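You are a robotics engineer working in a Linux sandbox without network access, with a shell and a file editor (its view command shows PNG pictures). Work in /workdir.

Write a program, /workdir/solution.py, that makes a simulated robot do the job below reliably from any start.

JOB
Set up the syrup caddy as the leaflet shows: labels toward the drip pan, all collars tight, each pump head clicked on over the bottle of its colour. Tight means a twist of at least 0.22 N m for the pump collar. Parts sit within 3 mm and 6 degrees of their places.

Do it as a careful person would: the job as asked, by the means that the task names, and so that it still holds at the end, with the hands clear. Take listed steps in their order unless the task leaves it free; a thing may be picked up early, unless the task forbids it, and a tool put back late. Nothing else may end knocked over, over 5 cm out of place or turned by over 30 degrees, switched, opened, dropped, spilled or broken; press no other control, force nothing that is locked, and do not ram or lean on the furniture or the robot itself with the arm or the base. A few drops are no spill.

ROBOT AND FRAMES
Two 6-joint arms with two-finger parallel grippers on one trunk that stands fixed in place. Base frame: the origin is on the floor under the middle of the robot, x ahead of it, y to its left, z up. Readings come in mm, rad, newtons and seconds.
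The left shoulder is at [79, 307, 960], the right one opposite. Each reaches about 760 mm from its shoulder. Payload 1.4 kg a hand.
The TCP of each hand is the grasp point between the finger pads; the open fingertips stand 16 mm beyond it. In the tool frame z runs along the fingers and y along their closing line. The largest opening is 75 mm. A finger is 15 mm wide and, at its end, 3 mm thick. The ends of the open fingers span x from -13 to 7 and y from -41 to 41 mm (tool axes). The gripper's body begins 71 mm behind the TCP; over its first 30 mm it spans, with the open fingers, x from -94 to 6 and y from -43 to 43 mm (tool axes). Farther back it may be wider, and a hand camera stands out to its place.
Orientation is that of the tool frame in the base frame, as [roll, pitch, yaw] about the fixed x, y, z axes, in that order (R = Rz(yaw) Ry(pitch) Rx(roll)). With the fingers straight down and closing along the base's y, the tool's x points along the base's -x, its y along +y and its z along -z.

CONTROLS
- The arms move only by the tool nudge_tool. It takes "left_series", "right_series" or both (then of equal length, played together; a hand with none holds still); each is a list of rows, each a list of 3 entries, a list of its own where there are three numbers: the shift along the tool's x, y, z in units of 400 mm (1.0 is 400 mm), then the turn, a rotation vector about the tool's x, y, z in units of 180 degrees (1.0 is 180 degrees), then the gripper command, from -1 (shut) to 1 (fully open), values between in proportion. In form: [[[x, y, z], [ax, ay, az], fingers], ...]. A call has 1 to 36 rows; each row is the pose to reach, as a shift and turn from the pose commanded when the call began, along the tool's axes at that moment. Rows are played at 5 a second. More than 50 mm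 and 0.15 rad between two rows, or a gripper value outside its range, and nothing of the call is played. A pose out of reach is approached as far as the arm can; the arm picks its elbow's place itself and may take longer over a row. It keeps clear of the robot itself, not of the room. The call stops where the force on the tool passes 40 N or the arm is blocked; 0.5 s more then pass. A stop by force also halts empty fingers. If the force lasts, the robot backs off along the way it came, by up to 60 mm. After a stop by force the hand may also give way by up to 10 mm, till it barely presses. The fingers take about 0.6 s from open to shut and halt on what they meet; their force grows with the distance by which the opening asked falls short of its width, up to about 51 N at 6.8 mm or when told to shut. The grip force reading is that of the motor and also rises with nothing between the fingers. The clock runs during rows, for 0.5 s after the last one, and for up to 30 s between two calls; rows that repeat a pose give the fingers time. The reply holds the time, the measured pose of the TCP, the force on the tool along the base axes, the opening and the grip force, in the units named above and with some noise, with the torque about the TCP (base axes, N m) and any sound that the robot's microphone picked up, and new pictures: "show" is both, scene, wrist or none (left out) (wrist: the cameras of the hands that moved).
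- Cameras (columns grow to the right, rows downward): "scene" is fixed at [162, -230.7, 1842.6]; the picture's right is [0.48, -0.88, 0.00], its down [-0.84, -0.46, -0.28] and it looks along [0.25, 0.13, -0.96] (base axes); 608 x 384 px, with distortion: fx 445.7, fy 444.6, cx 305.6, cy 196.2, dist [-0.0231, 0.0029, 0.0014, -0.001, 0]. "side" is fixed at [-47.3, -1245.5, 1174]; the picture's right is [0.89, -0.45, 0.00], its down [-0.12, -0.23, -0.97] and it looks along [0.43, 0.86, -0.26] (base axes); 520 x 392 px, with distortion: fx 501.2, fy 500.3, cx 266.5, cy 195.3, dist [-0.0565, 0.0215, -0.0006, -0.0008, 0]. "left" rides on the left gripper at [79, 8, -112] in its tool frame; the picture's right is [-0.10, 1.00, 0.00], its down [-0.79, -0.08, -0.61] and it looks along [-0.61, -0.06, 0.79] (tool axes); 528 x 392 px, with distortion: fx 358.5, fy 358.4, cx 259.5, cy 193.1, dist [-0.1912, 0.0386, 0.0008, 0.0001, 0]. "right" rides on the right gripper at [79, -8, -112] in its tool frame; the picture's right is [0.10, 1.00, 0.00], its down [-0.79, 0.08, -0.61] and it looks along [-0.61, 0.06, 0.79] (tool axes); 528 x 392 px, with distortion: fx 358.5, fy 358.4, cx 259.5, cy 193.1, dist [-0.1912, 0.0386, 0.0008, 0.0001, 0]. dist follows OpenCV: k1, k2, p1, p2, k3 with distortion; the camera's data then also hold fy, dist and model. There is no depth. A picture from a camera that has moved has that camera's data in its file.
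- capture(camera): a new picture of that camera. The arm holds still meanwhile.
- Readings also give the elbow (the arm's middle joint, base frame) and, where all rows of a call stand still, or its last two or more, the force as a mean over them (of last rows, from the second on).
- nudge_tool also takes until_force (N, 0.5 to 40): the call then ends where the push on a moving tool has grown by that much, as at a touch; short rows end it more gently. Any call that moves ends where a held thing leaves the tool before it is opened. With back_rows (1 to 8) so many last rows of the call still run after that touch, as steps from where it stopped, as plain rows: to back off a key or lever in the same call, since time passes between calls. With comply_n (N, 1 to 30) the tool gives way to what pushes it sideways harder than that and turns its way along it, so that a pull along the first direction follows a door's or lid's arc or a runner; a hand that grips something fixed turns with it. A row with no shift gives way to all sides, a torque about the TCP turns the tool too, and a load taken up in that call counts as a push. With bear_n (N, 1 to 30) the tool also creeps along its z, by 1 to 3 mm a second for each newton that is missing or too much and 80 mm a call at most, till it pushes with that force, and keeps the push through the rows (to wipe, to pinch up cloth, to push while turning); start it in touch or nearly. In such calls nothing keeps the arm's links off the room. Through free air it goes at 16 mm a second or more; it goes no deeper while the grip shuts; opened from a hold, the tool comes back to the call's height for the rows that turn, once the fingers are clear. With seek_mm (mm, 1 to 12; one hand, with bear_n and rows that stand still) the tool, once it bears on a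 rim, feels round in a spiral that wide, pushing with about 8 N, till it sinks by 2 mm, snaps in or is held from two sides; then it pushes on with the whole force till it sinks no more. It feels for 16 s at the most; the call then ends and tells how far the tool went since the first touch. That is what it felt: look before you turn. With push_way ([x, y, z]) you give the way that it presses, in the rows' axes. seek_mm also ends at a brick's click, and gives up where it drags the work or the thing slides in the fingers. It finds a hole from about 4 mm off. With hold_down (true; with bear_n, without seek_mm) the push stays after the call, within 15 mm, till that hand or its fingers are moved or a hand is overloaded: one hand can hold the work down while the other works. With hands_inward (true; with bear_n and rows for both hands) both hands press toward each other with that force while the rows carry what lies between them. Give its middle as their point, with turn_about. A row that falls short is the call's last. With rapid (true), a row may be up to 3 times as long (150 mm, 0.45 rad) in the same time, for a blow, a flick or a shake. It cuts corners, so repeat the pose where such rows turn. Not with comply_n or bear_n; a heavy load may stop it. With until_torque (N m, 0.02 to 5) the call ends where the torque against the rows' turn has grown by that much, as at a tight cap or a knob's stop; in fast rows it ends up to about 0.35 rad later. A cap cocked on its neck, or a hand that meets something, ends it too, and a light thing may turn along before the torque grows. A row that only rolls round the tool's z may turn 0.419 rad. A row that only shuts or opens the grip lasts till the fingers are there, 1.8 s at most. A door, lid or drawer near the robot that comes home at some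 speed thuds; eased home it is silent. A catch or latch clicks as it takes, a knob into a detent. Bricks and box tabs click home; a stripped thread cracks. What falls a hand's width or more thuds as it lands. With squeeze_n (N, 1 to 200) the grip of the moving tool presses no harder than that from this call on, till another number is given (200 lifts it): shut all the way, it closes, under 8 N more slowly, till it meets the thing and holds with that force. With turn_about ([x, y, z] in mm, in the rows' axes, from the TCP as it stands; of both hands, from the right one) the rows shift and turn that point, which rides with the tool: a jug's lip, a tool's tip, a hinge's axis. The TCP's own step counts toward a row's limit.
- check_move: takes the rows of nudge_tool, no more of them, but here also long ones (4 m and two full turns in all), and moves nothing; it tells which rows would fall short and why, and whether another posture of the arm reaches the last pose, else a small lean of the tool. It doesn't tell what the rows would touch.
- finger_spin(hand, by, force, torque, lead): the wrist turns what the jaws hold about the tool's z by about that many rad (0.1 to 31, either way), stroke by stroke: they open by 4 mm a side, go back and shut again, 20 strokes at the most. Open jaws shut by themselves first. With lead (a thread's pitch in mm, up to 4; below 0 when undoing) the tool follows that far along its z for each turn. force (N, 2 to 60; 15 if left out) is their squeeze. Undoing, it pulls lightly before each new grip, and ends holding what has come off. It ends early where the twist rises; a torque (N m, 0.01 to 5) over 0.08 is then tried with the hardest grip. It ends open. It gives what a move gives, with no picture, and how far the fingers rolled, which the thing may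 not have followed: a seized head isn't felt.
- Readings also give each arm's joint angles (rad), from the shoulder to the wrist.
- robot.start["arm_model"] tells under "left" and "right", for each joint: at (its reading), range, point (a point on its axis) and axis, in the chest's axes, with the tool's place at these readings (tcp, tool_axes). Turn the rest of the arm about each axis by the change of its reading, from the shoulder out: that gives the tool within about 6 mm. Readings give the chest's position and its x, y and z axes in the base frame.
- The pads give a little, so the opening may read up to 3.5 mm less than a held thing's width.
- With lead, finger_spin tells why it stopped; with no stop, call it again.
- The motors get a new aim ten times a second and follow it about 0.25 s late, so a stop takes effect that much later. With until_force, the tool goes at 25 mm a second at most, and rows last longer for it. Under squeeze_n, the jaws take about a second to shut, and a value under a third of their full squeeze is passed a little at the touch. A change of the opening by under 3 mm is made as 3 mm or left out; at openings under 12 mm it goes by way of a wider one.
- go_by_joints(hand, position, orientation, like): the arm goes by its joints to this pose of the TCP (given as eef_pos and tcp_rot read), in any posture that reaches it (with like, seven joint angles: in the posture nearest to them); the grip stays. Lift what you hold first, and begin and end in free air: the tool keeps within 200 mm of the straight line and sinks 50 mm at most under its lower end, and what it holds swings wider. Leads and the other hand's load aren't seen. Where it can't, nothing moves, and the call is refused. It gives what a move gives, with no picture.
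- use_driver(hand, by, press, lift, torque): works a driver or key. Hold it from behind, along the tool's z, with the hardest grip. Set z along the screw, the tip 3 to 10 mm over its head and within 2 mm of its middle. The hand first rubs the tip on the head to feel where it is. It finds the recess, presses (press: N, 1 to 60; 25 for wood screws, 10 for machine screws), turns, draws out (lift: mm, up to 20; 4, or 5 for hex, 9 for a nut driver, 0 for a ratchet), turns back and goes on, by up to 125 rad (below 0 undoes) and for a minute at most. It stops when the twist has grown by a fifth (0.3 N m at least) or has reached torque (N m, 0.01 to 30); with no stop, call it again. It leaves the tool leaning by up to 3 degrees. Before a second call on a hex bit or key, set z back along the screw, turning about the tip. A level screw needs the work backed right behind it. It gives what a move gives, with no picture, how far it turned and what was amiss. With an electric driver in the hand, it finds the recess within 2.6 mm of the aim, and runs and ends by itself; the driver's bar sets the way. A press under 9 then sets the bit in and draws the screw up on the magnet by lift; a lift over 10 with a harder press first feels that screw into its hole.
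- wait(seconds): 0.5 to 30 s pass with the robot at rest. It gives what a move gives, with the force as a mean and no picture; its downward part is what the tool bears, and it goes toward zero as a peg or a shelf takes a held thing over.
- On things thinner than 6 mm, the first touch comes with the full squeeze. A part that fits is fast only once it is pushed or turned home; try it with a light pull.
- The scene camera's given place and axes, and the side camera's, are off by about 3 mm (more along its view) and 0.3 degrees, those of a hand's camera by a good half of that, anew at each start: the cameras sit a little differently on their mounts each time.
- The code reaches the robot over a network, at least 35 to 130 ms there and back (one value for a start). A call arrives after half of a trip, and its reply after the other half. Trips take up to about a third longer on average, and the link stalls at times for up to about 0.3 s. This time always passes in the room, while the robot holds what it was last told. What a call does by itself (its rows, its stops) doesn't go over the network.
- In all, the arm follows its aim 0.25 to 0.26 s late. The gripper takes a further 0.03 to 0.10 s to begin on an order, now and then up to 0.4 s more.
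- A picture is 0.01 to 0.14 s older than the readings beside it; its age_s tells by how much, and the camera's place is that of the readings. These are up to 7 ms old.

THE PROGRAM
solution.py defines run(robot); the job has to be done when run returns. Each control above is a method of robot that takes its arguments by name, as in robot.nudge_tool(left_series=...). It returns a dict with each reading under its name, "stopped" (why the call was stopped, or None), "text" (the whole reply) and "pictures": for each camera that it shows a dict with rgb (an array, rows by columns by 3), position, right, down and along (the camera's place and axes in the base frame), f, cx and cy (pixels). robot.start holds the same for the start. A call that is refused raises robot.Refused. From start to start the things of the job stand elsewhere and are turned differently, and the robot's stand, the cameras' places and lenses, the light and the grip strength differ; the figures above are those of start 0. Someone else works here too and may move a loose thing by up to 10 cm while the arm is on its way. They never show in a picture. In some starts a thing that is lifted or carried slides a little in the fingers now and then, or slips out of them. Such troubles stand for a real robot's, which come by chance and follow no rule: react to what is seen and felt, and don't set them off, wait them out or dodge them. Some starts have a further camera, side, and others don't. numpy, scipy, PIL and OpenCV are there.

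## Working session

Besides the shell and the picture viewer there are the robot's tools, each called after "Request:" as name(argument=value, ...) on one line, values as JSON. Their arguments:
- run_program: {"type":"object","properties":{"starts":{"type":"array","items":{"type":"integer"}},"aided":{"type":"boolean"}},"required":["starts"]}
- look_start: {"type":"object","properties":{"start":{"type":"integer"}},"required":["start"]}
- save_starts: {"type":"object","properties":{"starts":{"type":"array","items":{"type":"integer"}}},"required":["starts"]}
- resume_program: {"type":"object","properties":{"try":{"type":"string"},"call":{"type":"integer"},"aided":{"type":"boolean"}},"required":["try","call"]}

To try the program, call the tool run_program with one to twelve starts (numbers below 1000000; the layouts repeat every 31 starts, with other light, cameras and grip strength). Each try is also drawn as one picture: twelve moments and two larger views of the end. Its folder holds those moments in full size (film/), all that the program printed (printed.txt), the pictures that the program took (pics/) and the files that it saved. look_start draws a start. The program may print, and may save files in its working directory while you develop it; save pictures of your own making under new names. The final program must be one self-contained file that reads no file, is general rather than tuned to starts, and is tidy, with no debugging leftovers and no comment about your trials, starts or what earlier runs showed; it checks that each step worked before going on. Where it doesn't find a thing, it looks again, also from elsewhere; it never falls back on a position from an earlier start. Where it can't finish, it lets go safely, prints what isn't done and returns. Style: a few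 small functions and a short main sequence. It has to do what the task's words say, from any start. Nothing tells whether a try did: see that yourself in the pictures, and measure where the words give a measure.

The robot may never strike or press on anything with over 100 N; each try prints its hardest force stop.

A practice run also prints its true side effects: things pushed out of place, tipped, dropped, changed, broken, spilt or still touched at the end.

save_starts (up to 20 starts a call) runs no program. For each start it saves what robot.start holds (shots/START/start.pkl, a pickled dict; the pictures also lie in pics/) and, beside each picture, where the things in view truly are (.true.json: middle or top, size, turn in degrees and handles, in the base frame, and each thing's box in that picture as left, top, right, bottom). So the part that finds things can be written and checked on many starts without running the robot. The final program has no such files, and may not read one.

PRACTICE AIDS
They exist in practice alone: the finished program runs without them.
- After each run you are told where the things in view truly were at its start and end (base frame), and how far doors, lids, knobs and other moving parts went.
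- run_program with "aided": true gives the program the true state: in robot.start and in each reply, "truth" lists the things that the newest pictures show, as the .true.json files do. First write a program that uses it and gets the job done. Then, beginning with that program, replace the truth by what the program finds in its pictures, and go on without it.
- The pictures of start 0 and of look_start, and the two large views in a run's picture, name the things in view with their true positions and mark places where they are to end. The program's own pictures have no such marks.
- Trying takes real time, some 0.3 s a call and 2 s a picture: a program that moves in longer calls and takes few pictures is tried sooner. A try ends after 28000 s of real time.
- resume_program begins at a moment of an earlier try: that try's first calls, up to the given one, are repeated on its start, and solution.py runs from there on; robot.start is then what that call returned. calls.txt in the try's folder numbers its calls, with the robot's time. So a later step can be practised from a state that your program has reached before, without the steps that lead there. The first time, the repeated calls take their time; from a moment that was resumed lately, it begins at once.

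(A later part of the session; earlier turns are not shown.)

```bash
cd /workdir && cat src/50_arm.py src/75_moves.py src/85_recover.py src/90_main.py
```

```text
# ---------------------------------------------------------------- an arm

TIP = np.array([1.0, 0.0, 16.0])
STIFFNESS = np.array([80, 80, 80, 10, 10, 10]) * 1000.0
FRICTION = np.array([4.5, 13, 9.5, 7, 7.5, 6]) / 1000
BACKLASH = np.array([3.6, 0.8, 0.3, 0.2, 1.3, 1.2]) / 1000
WOBBLE = np.array([1.5, 1.2, 1.2, 2, 2, 2]) / 1000
WEIGHT = {"bottle": 2.2, "pan": 0.8}


class Failed(Exception):
    """A step did not work."""


class Stopped(Failed):
    """The robot stopped a move before its end."""


class Arm:
    """Moves one arm by true poses: the readings are corrected by the estimated errors of its joints."""

    lost = False

    def __init__(self, robot, side, belief):
        self.robot, self.side, self.s, self.belief = robot, side, SIDES[side], belief
        self.foot = Frame(belief, flat(60, 300 * self.s, 920), spread(3, 3, 0.007, 0.004))
        self.zero = belief.slot([0.012, 0.012, 0.012, 0.05, 0.04, 0.05])
        self.wobble = belief.slot(WOBBLE)
        self.q, self.play, self.bias, self.friction = None, np.zeros(6), np.zeros(6), FRICTION
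        self.grip, self.held, self.heard = 1.0, None, ""
        self.note(robot.start)
        self.command = self.reading
        mount = inv(self.reading) @ camera_pose(robot.start["pictures"][side])
        self.camera = Frame(belief, mount, spread(1.5, 3, 0.0025, 0.0025), self)

    def note(self, reply):
        self.opening, self.moment = reply[f"{self.side}_width"], reply[f"{self.side}_moment"]
        self.heard += "".join(line for line in reply.get("text", "").splitlines() if line.startswith("heard"))
        turn = Rotation.from_euler("xyz", reply[f"{self.side}_tcp_rot"]).as_matrix()
        self.reading, self.joints = pose(turn, reply[f"{self.side}_eef_pos"]), reply[f"{self.side}_joint angles"]
        q = inverse(self.s, self.reading)
        if self.q is not None:
            self.play = np.clip(self.play - (q - self.q), -BACKLASH, BACKLASH)
            moved = np.abs(q - self.q).max()
            self.belief.fade(self.wobble, WOBBLE, np.exp(-moved / 0.3 - 0.15 * min(moved / 0.005, 1)))
        self.q = q

    def error(self, q):
        """What the joints' true angles have over their readings."""
        sag = [0, 0.003 * (0.6 + np.sin(q[1])), 0.005, 0, 0, 0]
        return self.belief.x[self.zero] + self.belief.x[self.wobble] + sag

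    def mounting(self):
        return self.foot.pose() @ inv(self.foot.guess)

    def pose(self):
        return self.mounting() @ forward(self.s, self.q + self.play + self.error(self.q))[0]

    def jacobian(self):
        J, screws = self.foot.jacobian(), forward(self.s, self.q + self.error(self.q))[1]
        J[:, self.zero] = J[:, self.wobble] = screws
        return J

    def angles(self, T):
        """The readings that the joints have at a true pose."""
        q = inverse(self.s, inv(self.mounting()) @ T)
        return q - self.error(q)

    def slack(self, T):
        """How far the joints stay from their limits at a true pose."""
        q = self.angles(T)
        return min((q - LOW).min(), (HIGH - q).min())

    def picture(self):
        data = self.robot.capture(camera=self.side)["pictures"][self.side]
        return Picture(data, self.camera, self.opening)

    def send(self, poses, **options):
        """Plays commanded poses, as the robot reckons them."""
        path = [self.command]
        for T in poses:
            path += between(path[-1], T, 48, 0.145)
        for k in range(1, len(path), 36):
            steps = [untwist(inv(self.command) @ T) for T in path[k:k + 36]]
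            rows = [[list(d[:3] / 400), list(d[3:] / np.pi), float(self.grip)] for d in steps]
            reply = self.robot.nudge_tool(**{f"{self.side}_series": rows}, **options)
            self.note(reply)
            self.command = path[k:k + 36][-1]
            if reply["stopped"] or "out of reach" in reply["text"]:
                self.resume()
                raise Stopped(reply["stopped"] or "the pose is out of reach")

    def resume(self):
        """Commands the pose that the arm has reached."""
        self.command = forward(self.s, self.q + self.bias)[0]
        angles = Rotation.from_matrix(self.command[:3, :3]).as_euler("xyz")
        try:
            self.note(self.robot.go_by_joints(hand=self.side, position=list(self.command[:3, 3]),
                                              orientation=list(angles), like=list(self.joints)))
        except self.robot.Refused:
            self.command = self.reading

    def spring(self, q, force):
        """The joint offsets that make the finger tips bear their load and press with a force (N, base axes)."""
        T, screws = forward(self.s, q + self.error(q))
        force = force + UP * (WEIGHT.get(self.held.kind, 0) if self.held else 0)
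        return screws.T @ np.r_[force, np.cross(carry(T, TIP), force)] / STIFFNESS

    def follow(self, path, forces=(0, 0, 0), **options):
        """Goes along true poses, each joint led by its friction; gives the joints' shortfall and last ways."""
        rows, way, last = [], np.zeros(6), self.q + self.play
        for T, force in zip(path, np.broadcast_to(forces, (len(path), 3))):
            q = self.angles(T)
            way, last = np.clip(way + (q - last) / 0.0008, -1, 1), q
            motor = q + BACKLASH * way - self.play * (1 - np.abs(way))
            rows.append(forward(self.s, motor + self.bias + self.friction * way + self.spring(q, force))[0])
        self.send(rows + rows[-1:], **options)
        return motor - self.q, way

    def line(self, stops, step):
        """Poses from here through the stops, slowing down toward the end."""
        path = [self.pose()]
        for T in stops:
            path += between(path[-1], T, step, min(step / 200, 0.13))
        rest = untwist(inv(path[-1]) @ path[-2])
        if norm(rest[:3]) + 200 * norm(rest[3:]) > 6:
            path[-1:-1] = [path[-1] @ twist(rest * share) for share in (0.4, 0.1)]
        return path[1:]

    def glide(self, stops, step=30.0):
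        """Goes through free air, and learns from it how the joints trail their commands."""
        start = self.q
        short, way = self.follow(self.line(stops, step))
        if np.abs(short).max() > 0.1:
            self.resume()
            raise Stopped("the arm fell short")
        gain = 0.4 + 0.5 * min(np.abs(self.q - start).max() / 0.3, 1)
        self.bias = np.clip(self.bias + gain * short * np.abs(way), -0.04, 0.04)
        self.friction = np.clip(self.friction + (0.9 - gain) / 4 * short * way, 0.5 * FRICTION, 1.8 * FRICTION)

    def miss(self, T, point=TIP):
        return carry(T, point) - carry(self.pose(), point)

    def settle(self, T, point=TIP, within=1.0, tries=3):
        """Brings a point of the tool's frame to where it is at the pose T."""
        for _ in range(tries):
            if norm(self.miss(T, point) * [1, 1, 0.5]) < within:
                break
            self.glide([T], 8)

    def press(self, T, force, rows=4):
        """Builds up a force at the finger tips while they stay at a pose."""
        self.follow([T] * rows, np.outer(np.linspace(0.4, 1, rows), force))

    def bear(self, T, force):
        """Raises the push at a pose to a force; leading the joints by most of it keeps it straight down."""
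        ramp = np.minimum(force + np.arange(-7, 5), force)
        self.follow([T] * len(ramp), np.outer(ramp, -0.6 * UP), bear_n=force, push_way=list(-self.command[2, :3]))

    def relax(self):
        """Takes the push off what the hand touches."""
        self.follow([self.pose()])

    def fingers(self, opening, **options):
        self.grip = min(opening / 37.5 - 1, 1)
        self.send([self.command] * 2, **options)


# ---------------------------------------------------------------- choosing grips

Hold = namedtuple("Hold", "cost arm grip pose")
Move = namedtuple("Move", "cost arm grip start end final")


@contextmanager
def supposing(poses):
    """Plans as if some loose parts stood at other poses, or (None) were not there."""
    guesses = {thing: thing.guess for thing in poses}
    for thing, T in poses.items():
        thing.guess = None if T is None else T @ inv(thing.pose()) @ thing.guess
    yield
    for thing, guess in guesses.items():
        thing.guess = guess


def holds(cell, thing, place, rise, room, like=None):
    """The ways to hold a part at a place, the cheapest first; like limits them to the grips of other holds."""
    obstacles, grasps, found = cell.obstacles(thing), GRASPS[thing.form], []
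    everything = [(arm, grip) for arm in cell.arms for grip in range(len(grasps))]
    for arm, grip in everything if like is None else list({(hold.arm, hold.grip): 0 for hold in like})[:40]:
        cost, turned = stance(arm, thing, grasps[grip], place, rise, obstacles, GRIP_WIDTH[thing.kind] + room)
        if turned is not None:
            found.append(Hold(cost + awkwardness(turned, grasps[grip]), arm, grip, turned))
    return sorted(found, key=lambda hold: hold.cost)


def lift_of(thing):
    return WAY_IN[thing.kind] if thing.parent else 25


def picks_of(cell, thing):
    return holds(cell, thing, thing.pose() @ thing.shape.rest, lift_of(thing), GRIP_ROOM[thing.kind])


def puts_of(cell, thing, goal):
    grasps = GRASPS[thing.kind]
    puts = holds(cell, thing, goal, WAY_IN[thing.kind], 3 if thing is cell.pan else 8)
    if thing is cell.pan:
        dipped = goal @ pose(rot([DIP, 0, 0])) @ inv(goal)
        puts = [hold for hold in puts if hold.arm.slack(dipped @ hold.pose @ grasps[hold.grip]) > 0.15]
    excess = [tilt_of(grasps[hold.grip]) - MOST_TILT[thing.kind] * DEG for hold in puts]
    puts = [hold._replace(cost=hold.cost + (over > 0) * (4 + 20 * over)) for hold, over in zip(puts, excess)]
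    return sorted(puts, key=lambda hold: hold.cost)


def pairs(picks, puts):
    return [Move(a.cost + b.cost, a.arm, a.grip, a.pose, b.pose, True)
            for a in picks for b in puts if (a.arm, a.grip) == (b.arm, b.grip)]


def free_spots(cell, thing, shape, kept=()):
    """For a few roomy places on the table, the poses in which a part can rest there, upright or as a toppled shape."""
    grid = np.array([[x, y, TABLE] for x in range(260, 541, 20) for y in np.arange(*cell.sides, 20)], float)
    alike = TURNS[thing.kind] if abs(shape.rest[2, 2]) > 0.9 else 1
    turns = [flat(yaw=yaw * DEG) for yaw in range(0, 360 // alike, 30)]
    points = np.stack([grid[:, None] + carry(T, shape.footprint) for T in turns], 1)
    room = cell.room(points, [(t.shape, t.pose()) for t in cell.things if t is not thing])
    room[points[..., 1].max(-1) > cell.sides[1]] = 0
    if kept:
        room[cell.room(points, kept) < 23] = 0
    most = room.max(1)
    cost = np.abs(grid[:, 0] - 380) + 0.5 * np.abs(grid[:, 1]) - 4 * np.minimum(most, 60) + 100 * (most < 22)
    cost[most < 12] = np.inf
    for _ in range(14):
        k = cost.argmin()
        if cost[k] < np.inf:
            yield [shifted(T, grid[k]) @ shape.rest for T, gap in zip(turns, room[k]) if gap >= min(22, most[k] - 2)]
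        cost[norm(grid - grid[k], axis=1) < 60] = np.inf


def stopover(cell, thing, puts=(), kept=()):
    """The cheapest move to a spot clear of the shapes in kept, with the cost of going on to one of the puts."""
    picks, moves = picks_of(cell, thing), []
    enough = sum(found[0].cost for found in (picks, puts) if found) + 4
    for spots in free_spots(cell, thing, thing.shape, kept):
        for spot in spots:
            onward = cheapest(pairs(holds(cell, thing, spot, 25, GRIP_ROOM[thing.kind], puts), puts))
            if onward or not puts:
                moves += [move._replace(cost=move.cost + 1 + (onward.cost if puts else 0), final=False)
                          for move in pairs(picks, holds(cell, thing, spot, 25, 14, picks))]
        if moves and cheapest(moves).cost < enough:
            break
    return cheapest(moves)


def next_move(cell, thing, goal):
    """The move of a part to its goal, or to a spot on the way where the grip is changed."""
    picks, puts = picks_of(cell, thing), puts_of(cell, thing, goal)
    move = cheapest(pairs(picks, puts))
    if thing.kind != "pump" and picks and puts and (not move or move.cost > picks[0].cost + puts[0].cost + 3):
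        move = cheapest(filter(None, (move, stopover(cell, thing, puts))))
    return move


def resting_places(cell, thing, form):
    """The poses in which a part can be left in a form, each with the height from which it is lowered."""
    if form != "pump":
        return [(spot, 25) for spots in free_spots(cell, thing, SHAPES[form]) for spot in spots]
    taken = [pump.local() for pump in cell.pumps if pump.parent is cell.rack]
    return [(cell.rack.pose() @ T, WAY_IN["pump"]) for T in RACK_HOLES if all(norm((T - P)[:3, 3]) > 20 for P in taken)]


def righting_move(cell, thing):
    """The move that turns a toppled part a quarter toward upright, or lays it so that this can be done."""
    forms = [form for form in FORMS[thing.kind] if 0.5 < SHAPES[form].rest[2, 2] - thing.shape.rest[2, 2] < 1.5]
    puts = [hold for form in forms for place, rise in resting_places(cell, thing, form)
            for hold in holds(cell, thing, place, rise, 14)]
    puts.sort(key=lambda hold: hold.cost)
    return cheapest(pairs(picks_of(cell, thing), puts)) or puts and stopover(cell, thing, puts)


def hinders(other, thing, move):
    """Whether another part stands in the way of a move, or of the hand that makes it."""
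    hand = [backed_off(T @ GRASPS[thing.form][move.grip], by) for T in (move.start, move.end) for by in (0, 55)]
    gap = SHAPES[thing.kind].distance(carry(inv(move.end) @ other.pose(), other.shape.footprint)).min()
    return gap < 23 or clearance([(other.shape, other.pose())], hand, hand_balls(60)).min() < 5


# ---------------------------------------------------------------- after a mishap

def put_away(cell, arm):
    """Puts the held part down again, upright if its grip allows that."""
    thing, obstacles = arm.held, cell.obstacles(arm.held)
    for form in FORMS[thing.kind]:
        best = cheapest(stance(arm, thing, inv(thing.local()), place, height, obstacles, arm.opening + 14)
                        for place, height in resting_places(cell, thing, form))
        if best and best[1] is not None:
            return put_down(cell, arm, best[1])
    raise Failed(f"there is no place to put the {thing.name} back")


def rise(cell, arm):
    """Draws a hand that is down among the parts back and up, as far as that is free."""
    start, balls = arm.pose(), hand_balls(arm.opening)
    path = [backed_off(start, by) for by in range(15, 151, 15)]
    free = (clearance(cell.obstacles(arm.held), path, balls) > 3) & [arm.slack(T) > 0.06 for T in path]
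    reach = np.argmin(np.r_[free, False])
    if reach and start[2, 3] < TABLE + 220:
        arm.glide([path[reach - 1]], 20)


def free_hands(cell):
    """Gets the hands empty and clear of the parts after a step has failed."""
    for arm in cell.arms:
        if arm.held and not gripped(arm, arm.held):
            arm.held.lose()
            arm.held = None
        if arm.grip == -1 and not arm.held:
            open_and_withdraw(arm, arm.opening + 12)
    if cell.active and len(cell.things) < len(cell.parts):
        rise(cell, cell.active)
    for arm in cell.arms:
        if arm.held:
            locate(cell, cell.caddy)
            locate(cell, cell.rack)
            put_away(cell, arm)


def find_lost(cell):
    for thing in cell.parts:
        locate(cell, thing)


# ---------------------------------------------------------------- the job

def put_pan(cell):
    if cell.pan.parent is not cell.caddy:
        bring_near(cell)
    install(cell, cell.pan, cell.caddy, flat(*RECESS))


def put_bottle(cell, k):
    bottle = cell.bottles[k]
    front = front_face(cell, bottle)
    install(cell, bottle, cell.caddy, flat(*POCKETS[bottle.colour]) @ quarter(-front))
    if bottle.faces[front] < 0.3:
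        view_faces(cell, bottle, [front])
    if label_candidates(bottle) != [front]:
        raise Failed(f"the label of the {bottle.name} faces the wrong way")


def put_pump(cell, k):
    """The pumps are taken from the near end of the rack."""
    free = [pump for pump in cell.pumps if pump.parent not in cell.bottles[:k]]
    pump = min(free, key=lambda t: t.pose()[0, 3] if t.parent is cell.rack else -1)
    install(cell, pump, cell.bottles[k], flat(z=26))


def put_collar(cell, k):
    install(cell, cell.collars[k], cell.bottles[k], flat(z=122))


def tighten_collar(cell, k):
    if cell.collars[k].parent is not cell.bottles[k]:
        put_collar(cell, k)
    tighten(cell, cell.collars[k])


def put_head(cell, k):
    head, pump = cell.heads[k], next(pump for pump in cell.pumps if pump.parent is cell.bottles[k])
    T = flat(z=122, yaw=yaw_of(cell.caddy.pose()) - yaw_of(pump.pose()))
    if head.parent is not pump:
        install(cell, head, pump, T)
    if not (head.clicked and sits(head, pump, T)):
        refit(cell, head, T)
    if not (head.clicked and sits(head, pump, T)):
        raise Failed(f"the {head.name} does not click on straight")


def for_each_colour(name, step):
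    return [(name.format(colour), partial(step, k=k)) for k, colour in enumerate(POCKETS)]


STEPS = [("lay the drip pan in", put_pan),
         ("slide the caddy within reach", bring_near),
         *for_each_colour("stand the {} bottle in", put_bottle),
         *for_each_colour("put a pump into the {} bottle", put_pump),
         *for_each_colour("put a collar on the {} bottle", put_collar),
         *for_each_colour("tighten the {} bottle's collar", tighten_collar),
         *for_each_colour("click the {} head on", put_head)]


def attempt(cell, name, *actions):
    """Carries out a step, starting it afresh a few times if need be; tells whether it worked."""
    for _ in range(5):
        try:
            for action in actions:
                action(cell)
            return True
        except (Failed, cell.robot.Refused) as trouble:
            print(f"Trouble in the step '{name}': {trouble}")
    return False


def run(robot):
    cell = Cell(robot)
    going = attempt(cell, "find the parts", survey)
    for name, step in STEPS:
        going = going and attempt(cell, name, free_hands, find_lost, step)
        if not going:
            print("Not done:", name)
    if not attempt(cell, "draw the hands clear", free_hands, Cell.retire):
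        print("Not done: draw the hands clear")
```

```bash
cd /workdir && cat src/30_belief.py && cat dbg.py dbg_run.py e_short.py
```

```text
# ---------------------------------------------------------------- what is known, and how well

class Belief:
    """A Kalman filter over slots of six numbers each."""

    def __init__(self, slots=30):
        self.x, self.P = np.zeros(6 * slots), np.zeros((6 * slots, 6 * slots))
        self.free = [slice(6 * k, 6 * k + 6) for k in range(slots)]

    def slot(self, spread):
        slot = self.free.pop()
        self.fade(slot, spread, 0)
        return slot

    def fade(self, slot, spread, keep):
        """Keeps that share of what is known of a slot; the rest falls back to zero with that spread."""
        self.x[slot] *= keep
        self.P[slot] *= keep
        self.P[:, slot] *= keep
        self.loosen(slot, np.multiply(spread, np.sqrt(1 - keep ** 2)))

    def loosen(self, slot, spread):
        self.P[slot, slot] += np.diag(np.square(spread))

    def update(self, G, info, pull):
        """Takes in a measurement of G x, given by its information matrix and vector."""
        PG = self.P @ G.T
        gain = PG @ inv(np.eye(6) + info @ G @ PG)
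        self.x += gain @ pull
        self.P -= gain @ info @ PG.T
        self.P = (self.P + self.P.T) / 2


def spread(place, height, lean, yaw):
    return np.array([place, place, height, lean, lean, yaw])


class Frame:
    """A frame whose pose on its parent (or in the base frame) is estimated."""

    def __init__(self, belief, T, doubt, parent=None):
        self.belief, self.slot, self.guess, self.parent = belief, belief.slot(doubt), T, parent
        self.table = np.array([0.07, -0.17, 5.05])

    @property
    def lost(self):
        return self.guess is None or bool(self.parent and self.parent.lost)

    def put(self, T, doubt, parent=None):
        self.guess, self.parent = T, parent
        self.belief.fade(self.slot, doubt, 0)

    def local(self):
        return self.guess @ twist(self.belief.x[self.slot])

    def pose(self):
        return self.parent.pose() @ self.local() if self.parent else self.local()

    def jacobian(self):
        J = self.parent.jacobian() if self.parent else np.zeros((6, len(self.belief.x)))
        J[:, self.slot] += adjoint(self.pose())
        return J

    def relative(self, other):
        """The pose in another frame, and how a small twist of it depends on the belief."""
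        T = self.pose()
        return inv(other.pose()) @ T, adjoint(inv(T)) @ (self.jacobian() - other.jacobian())


SEEN = {"caddy": 0.42, "rack": 0.38, "pan": 0.38, "bottle": 0.28, "pump": 0.27, "collar": 0.38, "head": 0.42}


class Thing(Frame):
    def __init__(self, belief, kind, colour=None):
        super().__init__(belief, None, np.zeros(6))
        self.kind, self.form, self.colour = kind, kind, colour
        self.name = f"{colour} {kind}" if colour else kind
        self.last_place = self.agreement = None
        self.seats, self.faces, self.clicked, self.caution = [], np.zeros(4), False, 4

    @property
    def shape(self):
        return SHAPES["squeezed bottle" if self.kind == "bottle" and isinstance(self.parent, Arm) else self.form]

    @property
    def toppled(self):
        return self.form != self.kind

    @property
    def base(self):
        """The part that stands on the table and bears this one."""
        return self.parent.base if isinstance(self.parent, Thing) else self

    @property
    def missing(self):
        """Whether the last picture showed its place without it."""
        return self.agreement is not None and self.agreement < SEEN[self.kind]

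    def note_seat(self):
        if isinstance(self.parent, Thing):
            self.seats.append((self.parent, self.local()))

    def lose(self):
        self.note_seat()
        self.last_place = self.pose()[:2, 3]
        self.guess = self.parent = self.agreement = None
        self.form = self.kind

    def rests_on(self, other):
        return self is other or isinstance(self.parent, Thing) and self.parent.rests_on(other)


# ---------------------------------------------------------------- measuring in pictures

FINGER = np.array([[6.5, 0, 15], [6.5, 3, 15], [-4, 0, 15], [-4, 3, 15], [7, 0, -62], [7, 26, -50], [7, 25, -70],
                   [-52, 0, -34], [-52, 14, -34], [-62, 0, -62]], float)
Fit = namedtuple("Fit", "twist info pull agreement share")


def sample(image, uv):
    uv = uv.astype(np.float32)
    return cv2.remap(image, uv[..., 0], uv[..., 1], cv2.INTER_LINEAR, borderMode=cv2.BORDER_REPLICATE)


def blur(image, sigma):
    return cv2.GaussianBlur(image, (0, 0), sigma)


def camera_pose(data):
    return pose(Rotation.from_matrix(np.c_[data["right"], data["down"], data["along"]]).as_matrix(), data["position"])


class Picture:
    def __init__(self, data, camera, opening=None):
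        """A picture from the camera's frame; a hand's picture has the fingers in it at that opening."""
        self.data, self.camera = data, camera
        self.light = blur((data["rgb"].astype(np.float32) / 255 + 0.01) ** 2.2, 0.7)
        self.gain = 26 / (blur(self.light.mean(2), 4) + 0.006) ** 0.7
        self.clear = np.zeros(self.gain.shape, np.uint8)
        self.clear[3:-3, 3:-3] = 1
        if opening is not None:
            self.mask_fingers(opening)
        gx, gy = (cv2.Sobel(self.light, -1, k, 1 - k) * self.gain[..., None] / 8 for k in (1, 0))
        xx, xy, yy = (blur((a * b).sum(2), 0.6) for a, b in ((gx, gx), (gx, gy), (gy, gy)))
        self.grain = np.dstack([xx - yy, 2 * xy]) * (self.clear / (xx + yy + 2.5))[..., None]

    @cached_property
    def paints(self):
        return paints(self)

    def mask_fingers(self, opening):
        hand = np.zeros_like(self.clear)
        hand[int(self.data["cy"] + 105):] = 1
        for s in (-1, 1):
            uv = self.pixels(carry(inv(self.camera.local()), (FINGER + [0, opening / 2, 0]) * [1, s, 1]))
            cv2.fillConvexPoly(hand, cv2.convexHull(uv.astype(np.int32)), 1)
        self.clear[cv2.dilate(hand, np.ones((9, 9))) > 0] = 0

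    def pixels(self, points):
        """Where points, given in the camera's frame, show."""
        d = self.data
        k1, k2, p1, p2, k3 = d["dist"]
        depth = np.maximum(points[..., 2], 1.0)
        x, y = points[..., 0] / depth, points[..., 1] / depth
        r = np.minimum(x * x + y * y, 1.6)
        g = 1 + r * (k1 + r * (k2 + r * k3))
        return np.stack([d["f"] * (x * g + 2 * p1 * x * y + p2 * (r + 2 * x * x)) + d["cx"],
                         d["fy"] * (y * g + p1 * (r + 2 * y * y) + 2 * p2 * x * y) + d["cy"]], -1)

    def read(self, image, uv):
        """The nearest pixels' values; outside the picture, those of its border."""
        h, w = self.clear.shape
        return image[np.clip(uv[..., 1] + 0.5, 0, h - 1).astype(int), np.clip(uv[..., 0] + 0.5, 0, w - 1).astype(int)]

    def shows(self, T, points, others):
        """Which points of the frame T lie in the picture with nothing else before them."""
        seen = self.read(self.clear, self.pixels(carry(T, points))) > 0
        for shape, place in others:
            back = inv(place)
            seen[seen] = ~shape.hides(carry(back @ T, points[seen]), back[:3, 3])
        return seen

    def trace(self, shape, T, others, gap=2.0):
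        """The shape's visible outline at the pose T in the camera's frame, about every gap pixels."""
        every = max(1, int(gap * norm(carry(T, shape.middle)) / self.data["f"] + 0.5))
        points, ways = shape.outline(inv(T)[:3, 3], every)
        seen = self.shows(T, points, others)
        points, ways = points[seen], ways[seen]
        uv = self.pixels(carry(T, points))
        along = unit(self.pixels(carry(T, points + 0.2 * ways)) - uv)
        flow = np.stack([(self.pixels(carry(T @ twist(d), points)) - uv) / d.sum()
                         for d in np.diag(spread(0.1, 0.1, 1e-3, 1e-3))], -1)
        return uv, along[:, ::-1] * [-1, 1], flow, seen.mean() if len(seen) else 0

    def agreement(self, grain, uv, across):
        """From 0 for clutter toward 1 where the picture's edges run as the outline does."""
        g = self.read(grain, uv)
        return (g[..., 0] @ (across[:, 0] ** 2 - across[:, 1] ** 2) + g[..., 1] @ (2 * across.prod(1))) / len(across)

    def nearest_edges(self, uv, across, reach):
        """For each outline point, the offset of the likeliest edge across it and a weight."""
        s = np.arange(-reach - 1, reach + 1.01, 0.5)
        path = uv[:, None] + across[:, None] * s[:, None]
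        along = across[:, None, ::-1] * [-1, 1]
        v = sum(sample(self.light, path + k * along) for k in (-1, 0, 1)) / 3
        g = norm(v[:, 2:] - v[:, :-2], axis=2) * self.read(self.gain, uv)[:, None]
        a, b, c = g[:, :-2], g[:, 1:-1], g[:, 2:]
        score = ((b >= a) & (b > c) & (b > 1.2)) * np.sqrt(b) * np.exp(-(s[2:-2] / reach) ** 2)
        best = np.arange(len(uv)), score.argmax(1)
        a, b, c = a[best], b[best], c[best]
        return s[2:-2][best[1]] + 0.25 * (a - c) / np.minimum(a - 2 * b + c, -1e-6), (score[best] > 0) * b / (b + 4)


def search(picture, uv, across, flow, prior):
    """The twist, within the prior's doubt, that lays the outline best on the picture's edges."""
    every = 1 + len(uv) // 130
    uv, across, flow = uv[::every], across[::every], flow[::every]
    motion = np.einsum("nai,naj->ij", flow, flow) / len(uv)
    doubt = np.sqrt(np.trace(motion @ prior))
    rng, stiff, best = np.random.default_rng(0), inv(prior), np.zeros((1, 6))
    for size, count, sigma, keep in ((1e3, int(min(300 + 30 * doubt ** 2, 12000)), min(doubt / 2, 2.5), 30),
                                     (2.0, 1500, 1.2, 8), (0.8, 400, 0.5, 1)):
        root = np.linalg.cholesky(inv(stiff / 1.7 + motion / size ** 2))
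        tries = np.vstack([best, best[rng.integers(len(best), size=count)] + rng.normal(size=(count, 6)) @ root.T])
        moved = uv + (tries @ flow.reshape(-1, 6).T).reshape(len(tries), -1, 2)
        score = picture.agreement(blur(picture.grain, max(sigma, 0.5)), moved, across)
        best = tries[np.argsort(0.004 * ((tries @ stiff) * tries).sum(1) - score)[:keep]]
    return best[0]


def fit(picture, shape, T, prior, others=()):
    """Fits a shape to the picture's edges near the pose T (camera's frame)."""
    uv, across, flow, _ = picture.trace(shape, T, others)
    if len(uv) < 14:
        return None
    x, stiff = search(picture, uv, across, flow, prior), inv(prior)
    for reach in (3, 2, 1.5):
        uv, across, flow, share = picture.trace(shape, T @ twist(x), others)
        if len(uv) < 14:
            return None
        offset, weight = picture.nearest_edges(uv, across, reach)
        H = np.einsum("na,nai->ni", across, flow)
        offset = offset + H @ x
        for _ in range(5):
            w = weight / (1 + ((offset - H @ x) * 3 / reach) ** 2) ** 2 / (0.5 + len(uv) / 300)
            info, pull = H.T @ (H * w[:, None]), H.T @ (w * offset)
            x = np.linalg.solve(info + stiff, pull)
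    return Fit(x, info, pull, picture.agreement(picture.grain, uv, across), share)


def around(picture, thing, things):
    """The shapes of the other things, with their poses in the camera's frame."""
    back = inv(picture.camera.pose())
    return [(t.shape, back @ t.pose()) for t in things if t is not thing]


def measure(picture, thing, things, slide=None):
    """Corrects the belief by what the picture shows of a thing. Gives the agreement, None if out of view.

    slide is a further doubt about a held thing; it is taken on only if it gives a clearly better fit.
    A bottle may slide far, so it is sought lower down too.
    """
    belief, others = thing.belief, around(picture, thing, things)
    T, G = thing.relative(picture.camera)
    sight = np.r_[0.007 * (inv(T)[:3, 3] - thing.shape.middle), 0, 0, 0]
    floor = np.diag(spread(0.15, 0.15, 0.002, 0.002) ** 2) + np.outer(sight, sight)
    prior = G @ belief.P @ G.T + floor
    found = fit(picture, thing.shape, T, prior, others)
    if found is None or found.share < (0.1 if thing.kind == "caddy" else 0.3):
        return None
    if slide is not None:
        sinkings = [flat(z=-depth) for depth in ((0, 12, 24) if thing.kind == "bottle" else (0,))]
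        wide, sinking = max(((fit(picture, thing.shape, T @ S, prior + slide, others), S) for S in sinkings),
                            key=lambda v: v[0].agreement if v[0] else 0)
        if wide and wide.agreement > max(found.agreement + 0.1, 0.35):
            belief.P[thing.slot, thing.slot] += slide
            thing.guess, found = thing.guess @ sinking, wide
    if found.agreement > SEEN[thing.kind]:
        soften = inv(np.eye(6) + found.info @ floor)
        belief.update(G, soften @ found.info, soften @ found.pull)
    return found.agreement


import pickle,os,time,traceback
def tpose(t):
    T=flat(*t['centre'][:2],t['foot_top_z'][0],np.radians(t['yaw']))
    return T@flat(0,14.5,0) if 'head' in t['name'] else T
KINDS={'syrup caddy':'caddy','steel drip pan':'pan','syrup bottle':'bottle','syrup pump':'pump','pump collar':'collar','pump head':'head','rack':'rack'}
def kind_of(t):
    for k,v in KINDS.items():
        if t['name'].endswith(k): return v,(t['name'].split()[0] if v in('bottle','head') else None)
    return None,None
def overlay(pic,things,k=1):
    im=cv2.resize(np.ascontiguousarray(pic.data['rgb'][...,::-1]),None,fx=k,fy=k,interpolation=cv2.INTER_CUBIC)
    im[cv2.resize(pic.clear,None,fx=k,fy=k,interpolation=cv2.INTER_NEAREST)==0]//=2
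    back=inv(pic.camera.pose())
    for t in things:
        uv=pic.trace(t.shape,back@t.pose(),around(pic,t,things),3)[0]
        for u,v in uv: cv2.circle(im,(int((u+.5)*k),int((v+.5)*k)),0,(0,255,0),-1)
        if len(uv) and t.agreement is not None: cv2.putText(im,'%.2f'%t.agreement,tuple(int(a) for a in uv.mean(0)*k),0,.4,(0,255,255),1)
    return im
class Spy:
    """wraps the robot: logs every call"""
    def __init__(s,robot):
        s.r=robot;s.start=robot.start;s.Refused=robot.Refused;s.n=0;s.truth=robot.start.get('truth',[]);s.clock=0
    def __getattr__(s,name):
        def call(**kw):
            r=getattr(s.r,name)(**kw);s.n+=1
            if r.get('truth'): s.truth=r['truth']
            s.clock=r.get('clock',s.clock)
            extra=[l for l in r.get('text','').split('\n') if l and name!='check_move' and not l.startswith(('clock','left_','right_','chest','left joints','right joints','taken','stopped','stops so far'))][:3]
            if r.get('stopped') or extra: say('!!',name,'torque' if 'torque grew' in str(r.get('stopped')) else (r.get('stopped'),extra))
            if 'left_eef_pos' in r: s.reply=r
            s.text=r.get('text');return r
        return call
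SPY=[None];T0=time.time()
def say(*a):
    with np.printoptions(precision=1,suppress=True,linewidth=200):
        line=' '.join('%.2f'%v if isinstance(v,(float,np.floating)) else str(v) for v in a)
    with open('say.txt','a') as f: f.write('[%d %.0fs] '%(SPY[0].n,SPY[0].clock)+line+'\n' if SPY[0] else line+'\n')
def true_of(t):
    c=[x for x in SPY[0].truth if kind_of(x)==(t.kind,t.colour) and 'size' in x]
    if not c or t.lost: return None
    m=carry(t.pose()@t.shape.rest,np.array([0,-14.5*(t.kind=='head'),{'pump':67}.get(t.kind,SHAPES[t.kind].middle[2])]));x=min(c,key=lambda x:norm(x['centre']-m))
    return x,m
def brief(t):
    if t.lost: return t.name+' LOST'
    r=true_of(t);q='%s q=%s'%(t.name+('<%s>'%t.form if t.toppled else ''),'-' if t.agreement is None else '%.2f'%t.agreement)
    if r is None: return q
    x,m=r;T=t.pose();dy='' if t.kind in('pump','collar') else ' dyaw %.1f'%((np.degrees(yaw_of(T))-x['yaw']+45)%90-45 if t.kind!='head' else np.degrees(wrap(yaw_of(T)-np.radians(x['yaw']))))
    return q+' true%s z%d yaw%d tilt%s e-t%s%s'%(np.array(x['centre'],int),x['foot_top_z'][0],x['yaw'],x['tilt'],(m-x['centre']).round(1),dy)
def snapshot(c,camera,arm=None):
    return dict(side=arm and arm.side,opening=arm and arm.opening,tool=arm and arm.pose(),cam=camera.pose(),mount=camera.local(),table=camera.table,low=c.low.copy(),high=c.high.copy(),
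      things=[(t.form,t.colour,t.pose(),bool(arm) and t is arm.held,t.agreement,(lambda G:G@c.belief.P@G.T)(t.relative(camera)[1])) for t in c.things])
def state(arm):
    r=SPY[0].reply;s=arm.side
    with np.printoptions(precision=1,suppress=True): return 'tip%s lag%s F%s M%s w%.1f'%(carry(arm.pose(),TIP),carry(arm.command,TIP)-carry(arm.reading,TIP),r[s+'_ft_force'],r[s+'_moment'],arm.opening)

CELL=[None];AIM=[None];FIT=[None];LAST=[None]
def hook(name,before=None,after=None,owner=None):
    f=getattr(owner,name) if owner else globals()[name]
    def g(*a,**k):
        if before: before(*a,**k)
        r=f(*a,**k)
        if after: after(r,*a,**k)
        return r
    g.__name__=name
    if owner: setattr(owner,name,g)
    else: globals()[name]=g
def rel():
    f=FIT[0];return (untwist(inv(f.seat())@f.thing.pose())*[1,1,1,57.3,57.3,57.3]).round(1)
def flush():
    if LAST[0]:
        n,pic,arm,pre=LAST[0];LAST[0]=None;c=CELL[0]
        pickle.dump(dict(pre=pre,post=snapshot(c,pic.camera,arm),data=pic.data,truth=SPY[0].truth),open('o/%04d.pkl'%n,'wb'))
        cv2.imwrite('o/%04d.jpg'%n,overlay(pic,c.things,2),[1,85])
def took(pic,arm):
    c=CELL[0];LAST[0]=SPY[0].n,pic,arm,snapshot(c,pic.camera,arm)
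def looked(r,c,arm):
    flush();t=arm.held or AIM[0]
    if t: say('  look',brief(t),'| caddy',c.caddy.agreement,*(['rel',rel()] if FIT[0] and arm.held else []),*([t.faces] if t.kind=='bottle' else []))
def listing(*a):
    flush()
    for t in CELL[0].parts: say('    ',brief(t),*([t.faces] if t.kind=='bottle' else []))
class Pk(pickle.Pickler):
    def persistent_id(s,o): return 'spy' if isinstance(o,Spy) else o.__name__ if isinstance(o,type) and globals().get(o.__name__) is o else None
class Unpk(pickle.Unpickler):
    def persistent_load(s,k): return SPY[0] if k=='spy' else globals()[k]
def dump(c):
    with open('o/%04d.cell'%SPY[0].n,'wb') as f: Pk(f).dump(c)
def install_hooks():
    hook('__init__',None,lambda r,c,robot:CELL.__setitem__(0,c),Cell)
    hook('picture',None,took,Arm);hook('overview',None,lambda pic,c:took(pic,None),Cell);hook('look',None,looked,Cell)
    hook('send',lambda *a,**k:flush(),None,Arm)
    hook('find',None,lambda r,pic,form,g,*a:say('  find',form,g[0].colour,[(round(float(s),2),*T[:2,3].astype(int).tolist()) for s,_,T in sorted(r,key=lambda v:-v[0])[:2]],'was',None if g[0].lost else g[0].pose()[:2,3],g[0].agreement) if SPY[0].clock>15 or form!='lying bottle' and max([v[0] for v in r]+[0])<1.1 else 0)
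    hook('calibrate',lambda c,a:listing() if a.s>0 else 0,lambda r,c,a:say('cal',a.side,c.belief.x[a.zero]*1000,[round(float(t.agreement),2) for t in c.things if t.agreement is not None]))
    hook('survey',None,lambda r,c:(listing(),say('bounds',c.low,c.high,c.sides)))
    hook('attempt',lambda c,name,*a:(say('==',name,'real %d cpu %d'%(time.time()-T0,time.process_time())),dump(c)))
    hook('reach_for',lambda c,arm,t,*a:(AIM.__setitem__(0,t),FIT.__setitem__(0,None)),lambda r,c,arm,t,target,o:say('  reached miss',arm.miss(target())))
    hook('pick',lambda c,t,m:say('pick',t.name,m.arm.side,'tilt',round(np.degrees(tilt_of(m.start@GRASPS[t.form][m.grip]))),'cost',m.cost,'to',m.end[:3,3].round()),lambda r,c,t,m:say('  picked w',m.arm.opening))
    hook('set_down',lambda *a:FIT.__setitem__(0,None))
    hook('__init__',lambda f,*a:FIT.__setitem__(0,f),None,Fitting);hook('stand_up',lambda c,b:b.toppled and say('stand up',b.name,b.form));hook('refit',lambda c,h,T:say('refit',brief(h)))
    hook('carry_out',None,lambda r,f:say('  fitted',rel(),state(f.arm)),Fitting)
    hook('line_up',None,lambda r,f,*a:say('  lined',rel()),Fitting)
    hook('height',None,lambda r,f:say('   h',rel()),Fitting)
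    hook('bear',None,lambda r,a,T,f:say('  bear',f,rel(),state(a)),Arm)
    hook('follow',None,lambda r,a,path,forces=0,**k:say('   f',np.array(forces) if np.ndim(forces)==1 else '',rel() if FIT[0] and a.held else '',state(a)) if np.ndim(forces)==1 else say('   tw',state(a)) if len(path)==1 and a.grip==-1 and not a.held else 0,Arm)
    hook('drag',lambda c,g:say('drag',(g-c.caddy.pose())[:2,3]),lambda r,c,g:say('  dragged, off',(g-c.caddy.pose())[:2,3],'over',float(overreach(c,c.caddy.pose()))))
    hook('strokes',None,lambda r,*a:say('strokes',r[0].side,np.degrees([r[1],r[2][0],r[2][-1]])))
    hook('front_face',None,lambda r,c,b:say('front',r,b.faces,'label yaw',np.degrees(yaw_of(b.pose()@quarter(r))),brief(b)))
    hook('__init__',lambda e,*a:'torque grew' in str(a) or say('XX',*a),None,Failed)
real_run=run
def run(robot):
    os.makedirs('o',exist_ok=True);SPY[0]=Spy(robot);install_hooks()
    try:
        if 'RESUME' in globals():
            c=CELL[0]=Unpk(open(RESUME[0],'rb')).load();SPY[0].reply=robot.start
            for name,st in STEPS[RESUME[1]]:
                if not attempt(c,name,free_hands,find_lost,st): break
            attempt(c,'retire',free_hands,Cell.retire)
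        else: real_run(SPY[0])
        SPY[0].capture(camera='scene');listing()
    except Exception: say(traceback.format_exc());raise

hook('look_holding',None,lambda r,c,arm:arm.held.kind=='bottle' and say('  HELD tip height',carry(inv(arm.held.local()),TIP)[2],'q',arm.held.agreement))
del STEPS[6:]
```

```bash
cd /workdir && cut -c1-220 runs/038_start238/say.txt | sed -n 1,130p
```

```text
[0 0s] == find the parts real 0 cpu 0
[3 6s]   find bottle yellow [(0.85, 554, 102)] was None None
[3 6s]   find head yellow [(0.98, 632, 94)] was None None
[3 6s]      caddy q=0.65
[3 6s]      rack q=0.37
[3 6s]      pan q=0.64
[3 6s]      yellow bottle q=0.42 [0. 0. 0. 0.]
[3 6s]      red bottle q=0.75 [0. 0. 0. 0.]
[3 6s]      blue bottle q=0.65 [0. 0. 0. 0.]
[3 6s]      yellow head q=0.39
[3 6s]      red head q=0.54
[3 6s]      blue head q=0.62
[3 6s]      collar q=0.77
[3 6s]      collar q=0.77
[3 6s]      collar q=0.72
[3 6s]      pump q=-
[3 6s]      pump q=-
[3 6s]      pump q=-
[7 18s] cal left [ -8.4   9.    3.4  28.3   5.1 -22.1] [0.83, 0.72, 0.7, 0.79, 0.81]
[12 27s] cal right [  2.3  10.3   5.3  77.3   6.7 -54.9] [0.84, 0.51, 0.55, 0.88]
[12 27s]      caddy q=0.84
[12 27s]      rack q=-
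[12 27s]      pan q=-
[12 27s]      yellow bottle q=0.51 [0. 0. 0. 0.]
[12 27s]      red bottle q=- [0. 0. 0. 0.]
[12 27s]      blue bottle q=- [0. 0. 0. 0.]
[12 27s]      yellow head q=0.55
[12 27s]      red head q=-
[12 27s]      blue head q=-
[12 27s]      collar q=-
[12 27s]      collar q=0.88
[12 27s]      collar q=-
[12 27s]      pump q=-
[12 27s]      pump q=-
[12 27s]      pump q=-
[12 27s] bounds [ 272.  -358.9] [652. 600.] [-320.1  314.9]
[12 27s] == lay the drip pan in real 32 cpu 7
[12 27s] drag [-30. -20.]
[15 34s]   look caddy q=0.80 | caddy 0.80
[17 36s]   look caddy q=0.73 | caddy 0.73
[19 40s]   reached miss [ 0.4 -0.  -1.3]
[21 43s]    f [-4.1 -2.8  5. ]  tip[501.9 -57.6 769.8] lag[-13.  -24.3   1.5] F[7.4, 5.1, -5.6] M[-0.09, -0.22, 0.38] w30.2
[22 45s]    f [-4.7 -3.2  5. ]  tip[492.5 -62.6 769.5] lag[-14.5 -30.4  -2.3] F[6.6, 5.8, -4.9] M[-0.05, -0.29, 0.34] w30.2
[23 46s]    tw tip[493.7 -61.4 769.5] lag[-0.9 -1.6 -0.3] F[0.0, 1.3, 1.1] M[-0.07, 0.01, 0.03] w30.2
[24 47s]    tw tip[493.4 -61.  769.5] lag[ 0.2 -0.9 -0.3] F[1.9, 0.2, -0.3] M[-0.11, 0.14, -0.04] w30.2
[27 50s]   find bottle yellow [(1.2, 538, 100), (1.1, 549, 105)] was [546.1 100.5] 0.40
[27 50s]   look caddy q=0.78 | caddy 0.78
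[30 54s]   look caddy q=0.80 | caddy 0.80
[30 54s]   dragged, off [-1.4 -7.6] over 21.19
[30 54s] pick pan right tilt 25 cost 5.04 to [ 556. -101.  752.]
[33 59s]   look pan q=0.75 | caddy 0.78
[35 62s]   look pan q=0.80 | caddy 0.81
[38 66s]   reached miss [1.6 0.5 0.4]
[40 69s]   picked w 39.50
[43 75s]   find head red [] was [609.4 195.1] -0.06
[43 75s]   find head blue [(1.07, 313, 224), (0.45, 331, 194)] was [303.8 181.4] -0.16
[43 75s]   find collar None [(0.55, 277, 111), (0.33, 275, 66)] was [393.1 113.7] 0.02
[43 75s]   look pan q=0.83 | caddy 0.36 rel [  4.2 -19.4  33.2   2.8  -0.8   0. ]
[43 75s] XX the caddy has moved
[48 87s]   find caddy None [(1.53, 517, -99), (1.18, 520, -99)] was None None
[50 96s]   find head blue [(1.5, 304, 182)] was [313.6 223.4] 0.07
[50 96s]   look pan q=0.79 | caddy 0.86
[52 100s]    f [-0.  -0.  -1.5]  tip[418.4  44.5 749.3] lag[-1.2 -4.8 -9.8] F[-1.3, -0.2, 1.2] M[0.11, -0.04, 0.01] w39.5
[56 104s]   look pan q=0.74 | caddy 0.78
[56 104s] drag [-15. -20.]
[59 110s]   find bottle yellow [(1.2, 540, 98), (1.12, 545, 109)] was [538.9 102.6] 0.32
[59 110s]   look caddy q=0.83 | caddy 0.83
[61 112s]   look caddy q=0.78 | caddy 0.78
[65 118s]   reached miss [-0.9 -0.4  1. ]
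[67 121s]    f [-3. -4.  5.]  tip[479.  -68.9 766.7] lag[ -5.7 -31.9   1.8] F[3.8, 6.9, -5.9] M[-0.2, -0.39, 0.35] w30.2
[68 122s]    tw tip[479.8 -68.3 766.8] lag[ 0.2 -2.7 -0.2] F[-2.4, -1.4, -1.2] M[0.23, -0.32, 0.15] w30.2
[69 123s]    tw tip[480.  -68.2 766.8] lag[-0.1 -0.4 -0.7] F[-0.4, -0.5, 0.4] M[0.14, -0.13, 0.08] w30.2
[72 126s]   look caddy q=0.75 | caddy 0.75
[75 130s]   look caddy q=0.82 | caddy 0.82
[75 130s]   dragged, off [ -3.1 -11.7] over 0.00
[75 130s] pick pan right tilt 25 cost 3.00 to [ 544. -106.  752.]
[78 135s]   look pan q=0.78 | caddy 0.74
[80 137s]   look pan q=0.76 | caddy 0.80
[81 139s]   reached miss [0.4 0.5 0.3]
[83 143s]   picked w 39.20
[86 149s]   find head blue [(1.25, 307, 207), (0.88, 315, 195)] was [304.3 184.1] 0.08
[86 149s]   find collar None [(0.64, 263, 65), (0.6, 263, 132)] was [393.3 115.1] -0.10
[86 149s]   look pan q=0.82 | caddy 0.38 rel [ 4.2 -6.7 24.2  5.8 -0.9  0.1]
[86 149s] XX the caddy has moved
[90 155s] XX the arm fell short
[93 164s]   find caddy None [(1.63, 505, -105), (1.3, 508, -106)] was None None
[95 172s]   look pan q=0.77 | caddy 0.87
[97 176s]    f [-0.  -0.  -1.5]  tip[403.4  39.1 751.3] lag[-0.9  3.1 -5.8] F[-1.6, -2.3, 1.2] M[0.0, -0.05, -0.01] w39.2
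[101 180s]   find head yellow [] was [625.4  93.2] 0.32
[101 180s]   look pan q=0.86 | caddy 0.71
[101 180s] pick pan right tilt 25 cost 2.94 to [ 543. -106.  752.]
[103 182s]   look pan q=0.88 | caddy 0.75
[105 185s]   look pan q=0.85 | caddy 0.90
[109 191s]   reached miss [ 1.  -0.9  0.2]
[111 194s]   picked w 39.20
[114 201s]   find head blue [(1.34, 300, 202), (1.25, 301, 201)] was [306.8 207.6] 0.22
[114 201s]   look pan q=0.82 | caddy 0.54 rel [ 2.2  2.7 25.7  7.4 -0.9 -0. ]
[119 209s]   lined [-0.4  1.5 19.3  7.7  0.1 -0.1]
[120 211s]    f [ 0.  0. -2.] [-0.6  2.9 16.6  7.7 -0.  -0.3] tip[ 542.9 -105.   779.8] lag[-10.7   3.9 -31.1] F[3.8, -0.5, 10.8] M[-0.11, 0.31, 0.06] w39.2
[121 213s]    f [ 0.  2. -2.] [14.6  0.7  7.7  6.9 -1.6  0.8] tip[544.9 -90.  771. ] lag[ -5.4   6.7 -12.1] F[2.2, -0.8, 1.9] M[-0.05, 0.02, -0.02] w39.2
[122 216s]    f [-0. -2. -2.] [-2.6  3.5  2.9  7.9 -0.5 -0.1] tip[ 542.3 -107.1  766.1] lag[-12.5 -19.4 -20.7] F[-2.2, 2.2, 2.6] M[-0.13, 0.1, -0.03] w39.2
[123 217s]    f [ 2.5 -0.  -2. ] [ 1.3 -8.7  2.4  6.6 -0.8 -0.1] tip[ 554.2 -103.3  765.7] lag[ 6.7  0.1 -5.7] F[-8.0, -2.7, 0.4] M[0.16, -0.04, -0.14] w39.2
[124 221s]    f [ 1.5 -0.  -3. ] [ 0.  -1.  -1.   0.1 -0.4 -0.2] tip[ 545.3 -104.4  762.5] lag[ 3.8 -0.  -3.5] F[4.1, 0.1, 2.9] M[0.04, 0.21, 0.04] w39.2
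[125 222s]    h [ 0.1  0.1 -1.2 -0.2 -0.5 -0.2]
[125 222s]   fitted [ 0.1  0.1 -1.2 -0.2 -0.5 -0.2] tip[ 544.1 -104.4  762.2] lag[-8.5 -0.8 -8.8] F[-0.4, -1.4, 2.6] M[0.15, 0.1, 0.01] w39.2
[129 226s]   find head blue [(1.18, 297, 189), (1.14, 302, 181)] was [299.7 201.9] -0.12
[129 226s]   look pan q=0.90 | caddy 0.82
[132 232s]   look pan q=0.83 | caddy 0.80
[132 232s] == slide the caddy within reach real 294 cpu 32
[132 232s] drag [-45. -20.]
[135 236s]   look caddy q=0.76 | caddy 0.76
[137 238s]   look caddy q=0.75 | caddy 0.75
[141 244s]   reached miss [-1.2 -0.  -0.7]
[143 247s]    f [-4.6 -2.   5. ]  tip[454.4 -74.  768.9] lag[-16.4 -14.8   0.1] F[8.0, 5.5, 0.6] M[-0.15, -0.22, 0.3] w30.2
[144 249s]    f [-5.  -2.2  5. ]  tip[434.2 -80.6 767.9] lag[-17.4 -18.7  -2.2] F[5.1, 2.7, -0.1] M[0.1, -0.39, 0.5] w30.2
[145 250s]    tw tip[435.4 -79.7 768.3] lag[-0.7  0.1  1.1] F[0.8, -1.2, 0.0] M[-0.01, -0.02, 0.07] w30.2
[146 252s]    tw tip[435.4 -79.6 768.1] lag[-0.1  1.2  1.5] F[0.5, 1.2, -0.9] M[-0.18, 0.02, -0.01] w30.2
[149 255s]   look caddy q=0.76 | caddy 0.76
[152 258s]   look caddy q=0.75 | caddy 0.75
[152 258s]   dragged, off [-5.4 -9.4] over 0.00
[152 258s] == stand the yellow bottle in real 326 cpu 34
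[152 258s] front 0 [ 0.9  0.   0.  -8.6] label yaw 23.68 yellow bottle q=-
[152 258s] pick yellow bottle left tilt 25 cost 3.24 to [340.  40. 740.]
[156 270s]   look yellow bottle q=0.74 | caddy None [ 0.9  0.   0.  -9.3]
[158 272s]   find head yellow [] was [624.7  93.1] 0.42
[158 272s]   look yellow bottle q=0.72 | caddy None [  0.9   0.    0.  -10. ]
[159 275s]   reached miss [-1.1  0.4 -0.6]
[161 278s]   picked w 44.20
[163 282s]   look yellow bottle q=0.53 | caddy 0.72 [  0.9   0.    0.  -10.8]
[163 282s]   HELD tip height 65.64 q 0.53
```

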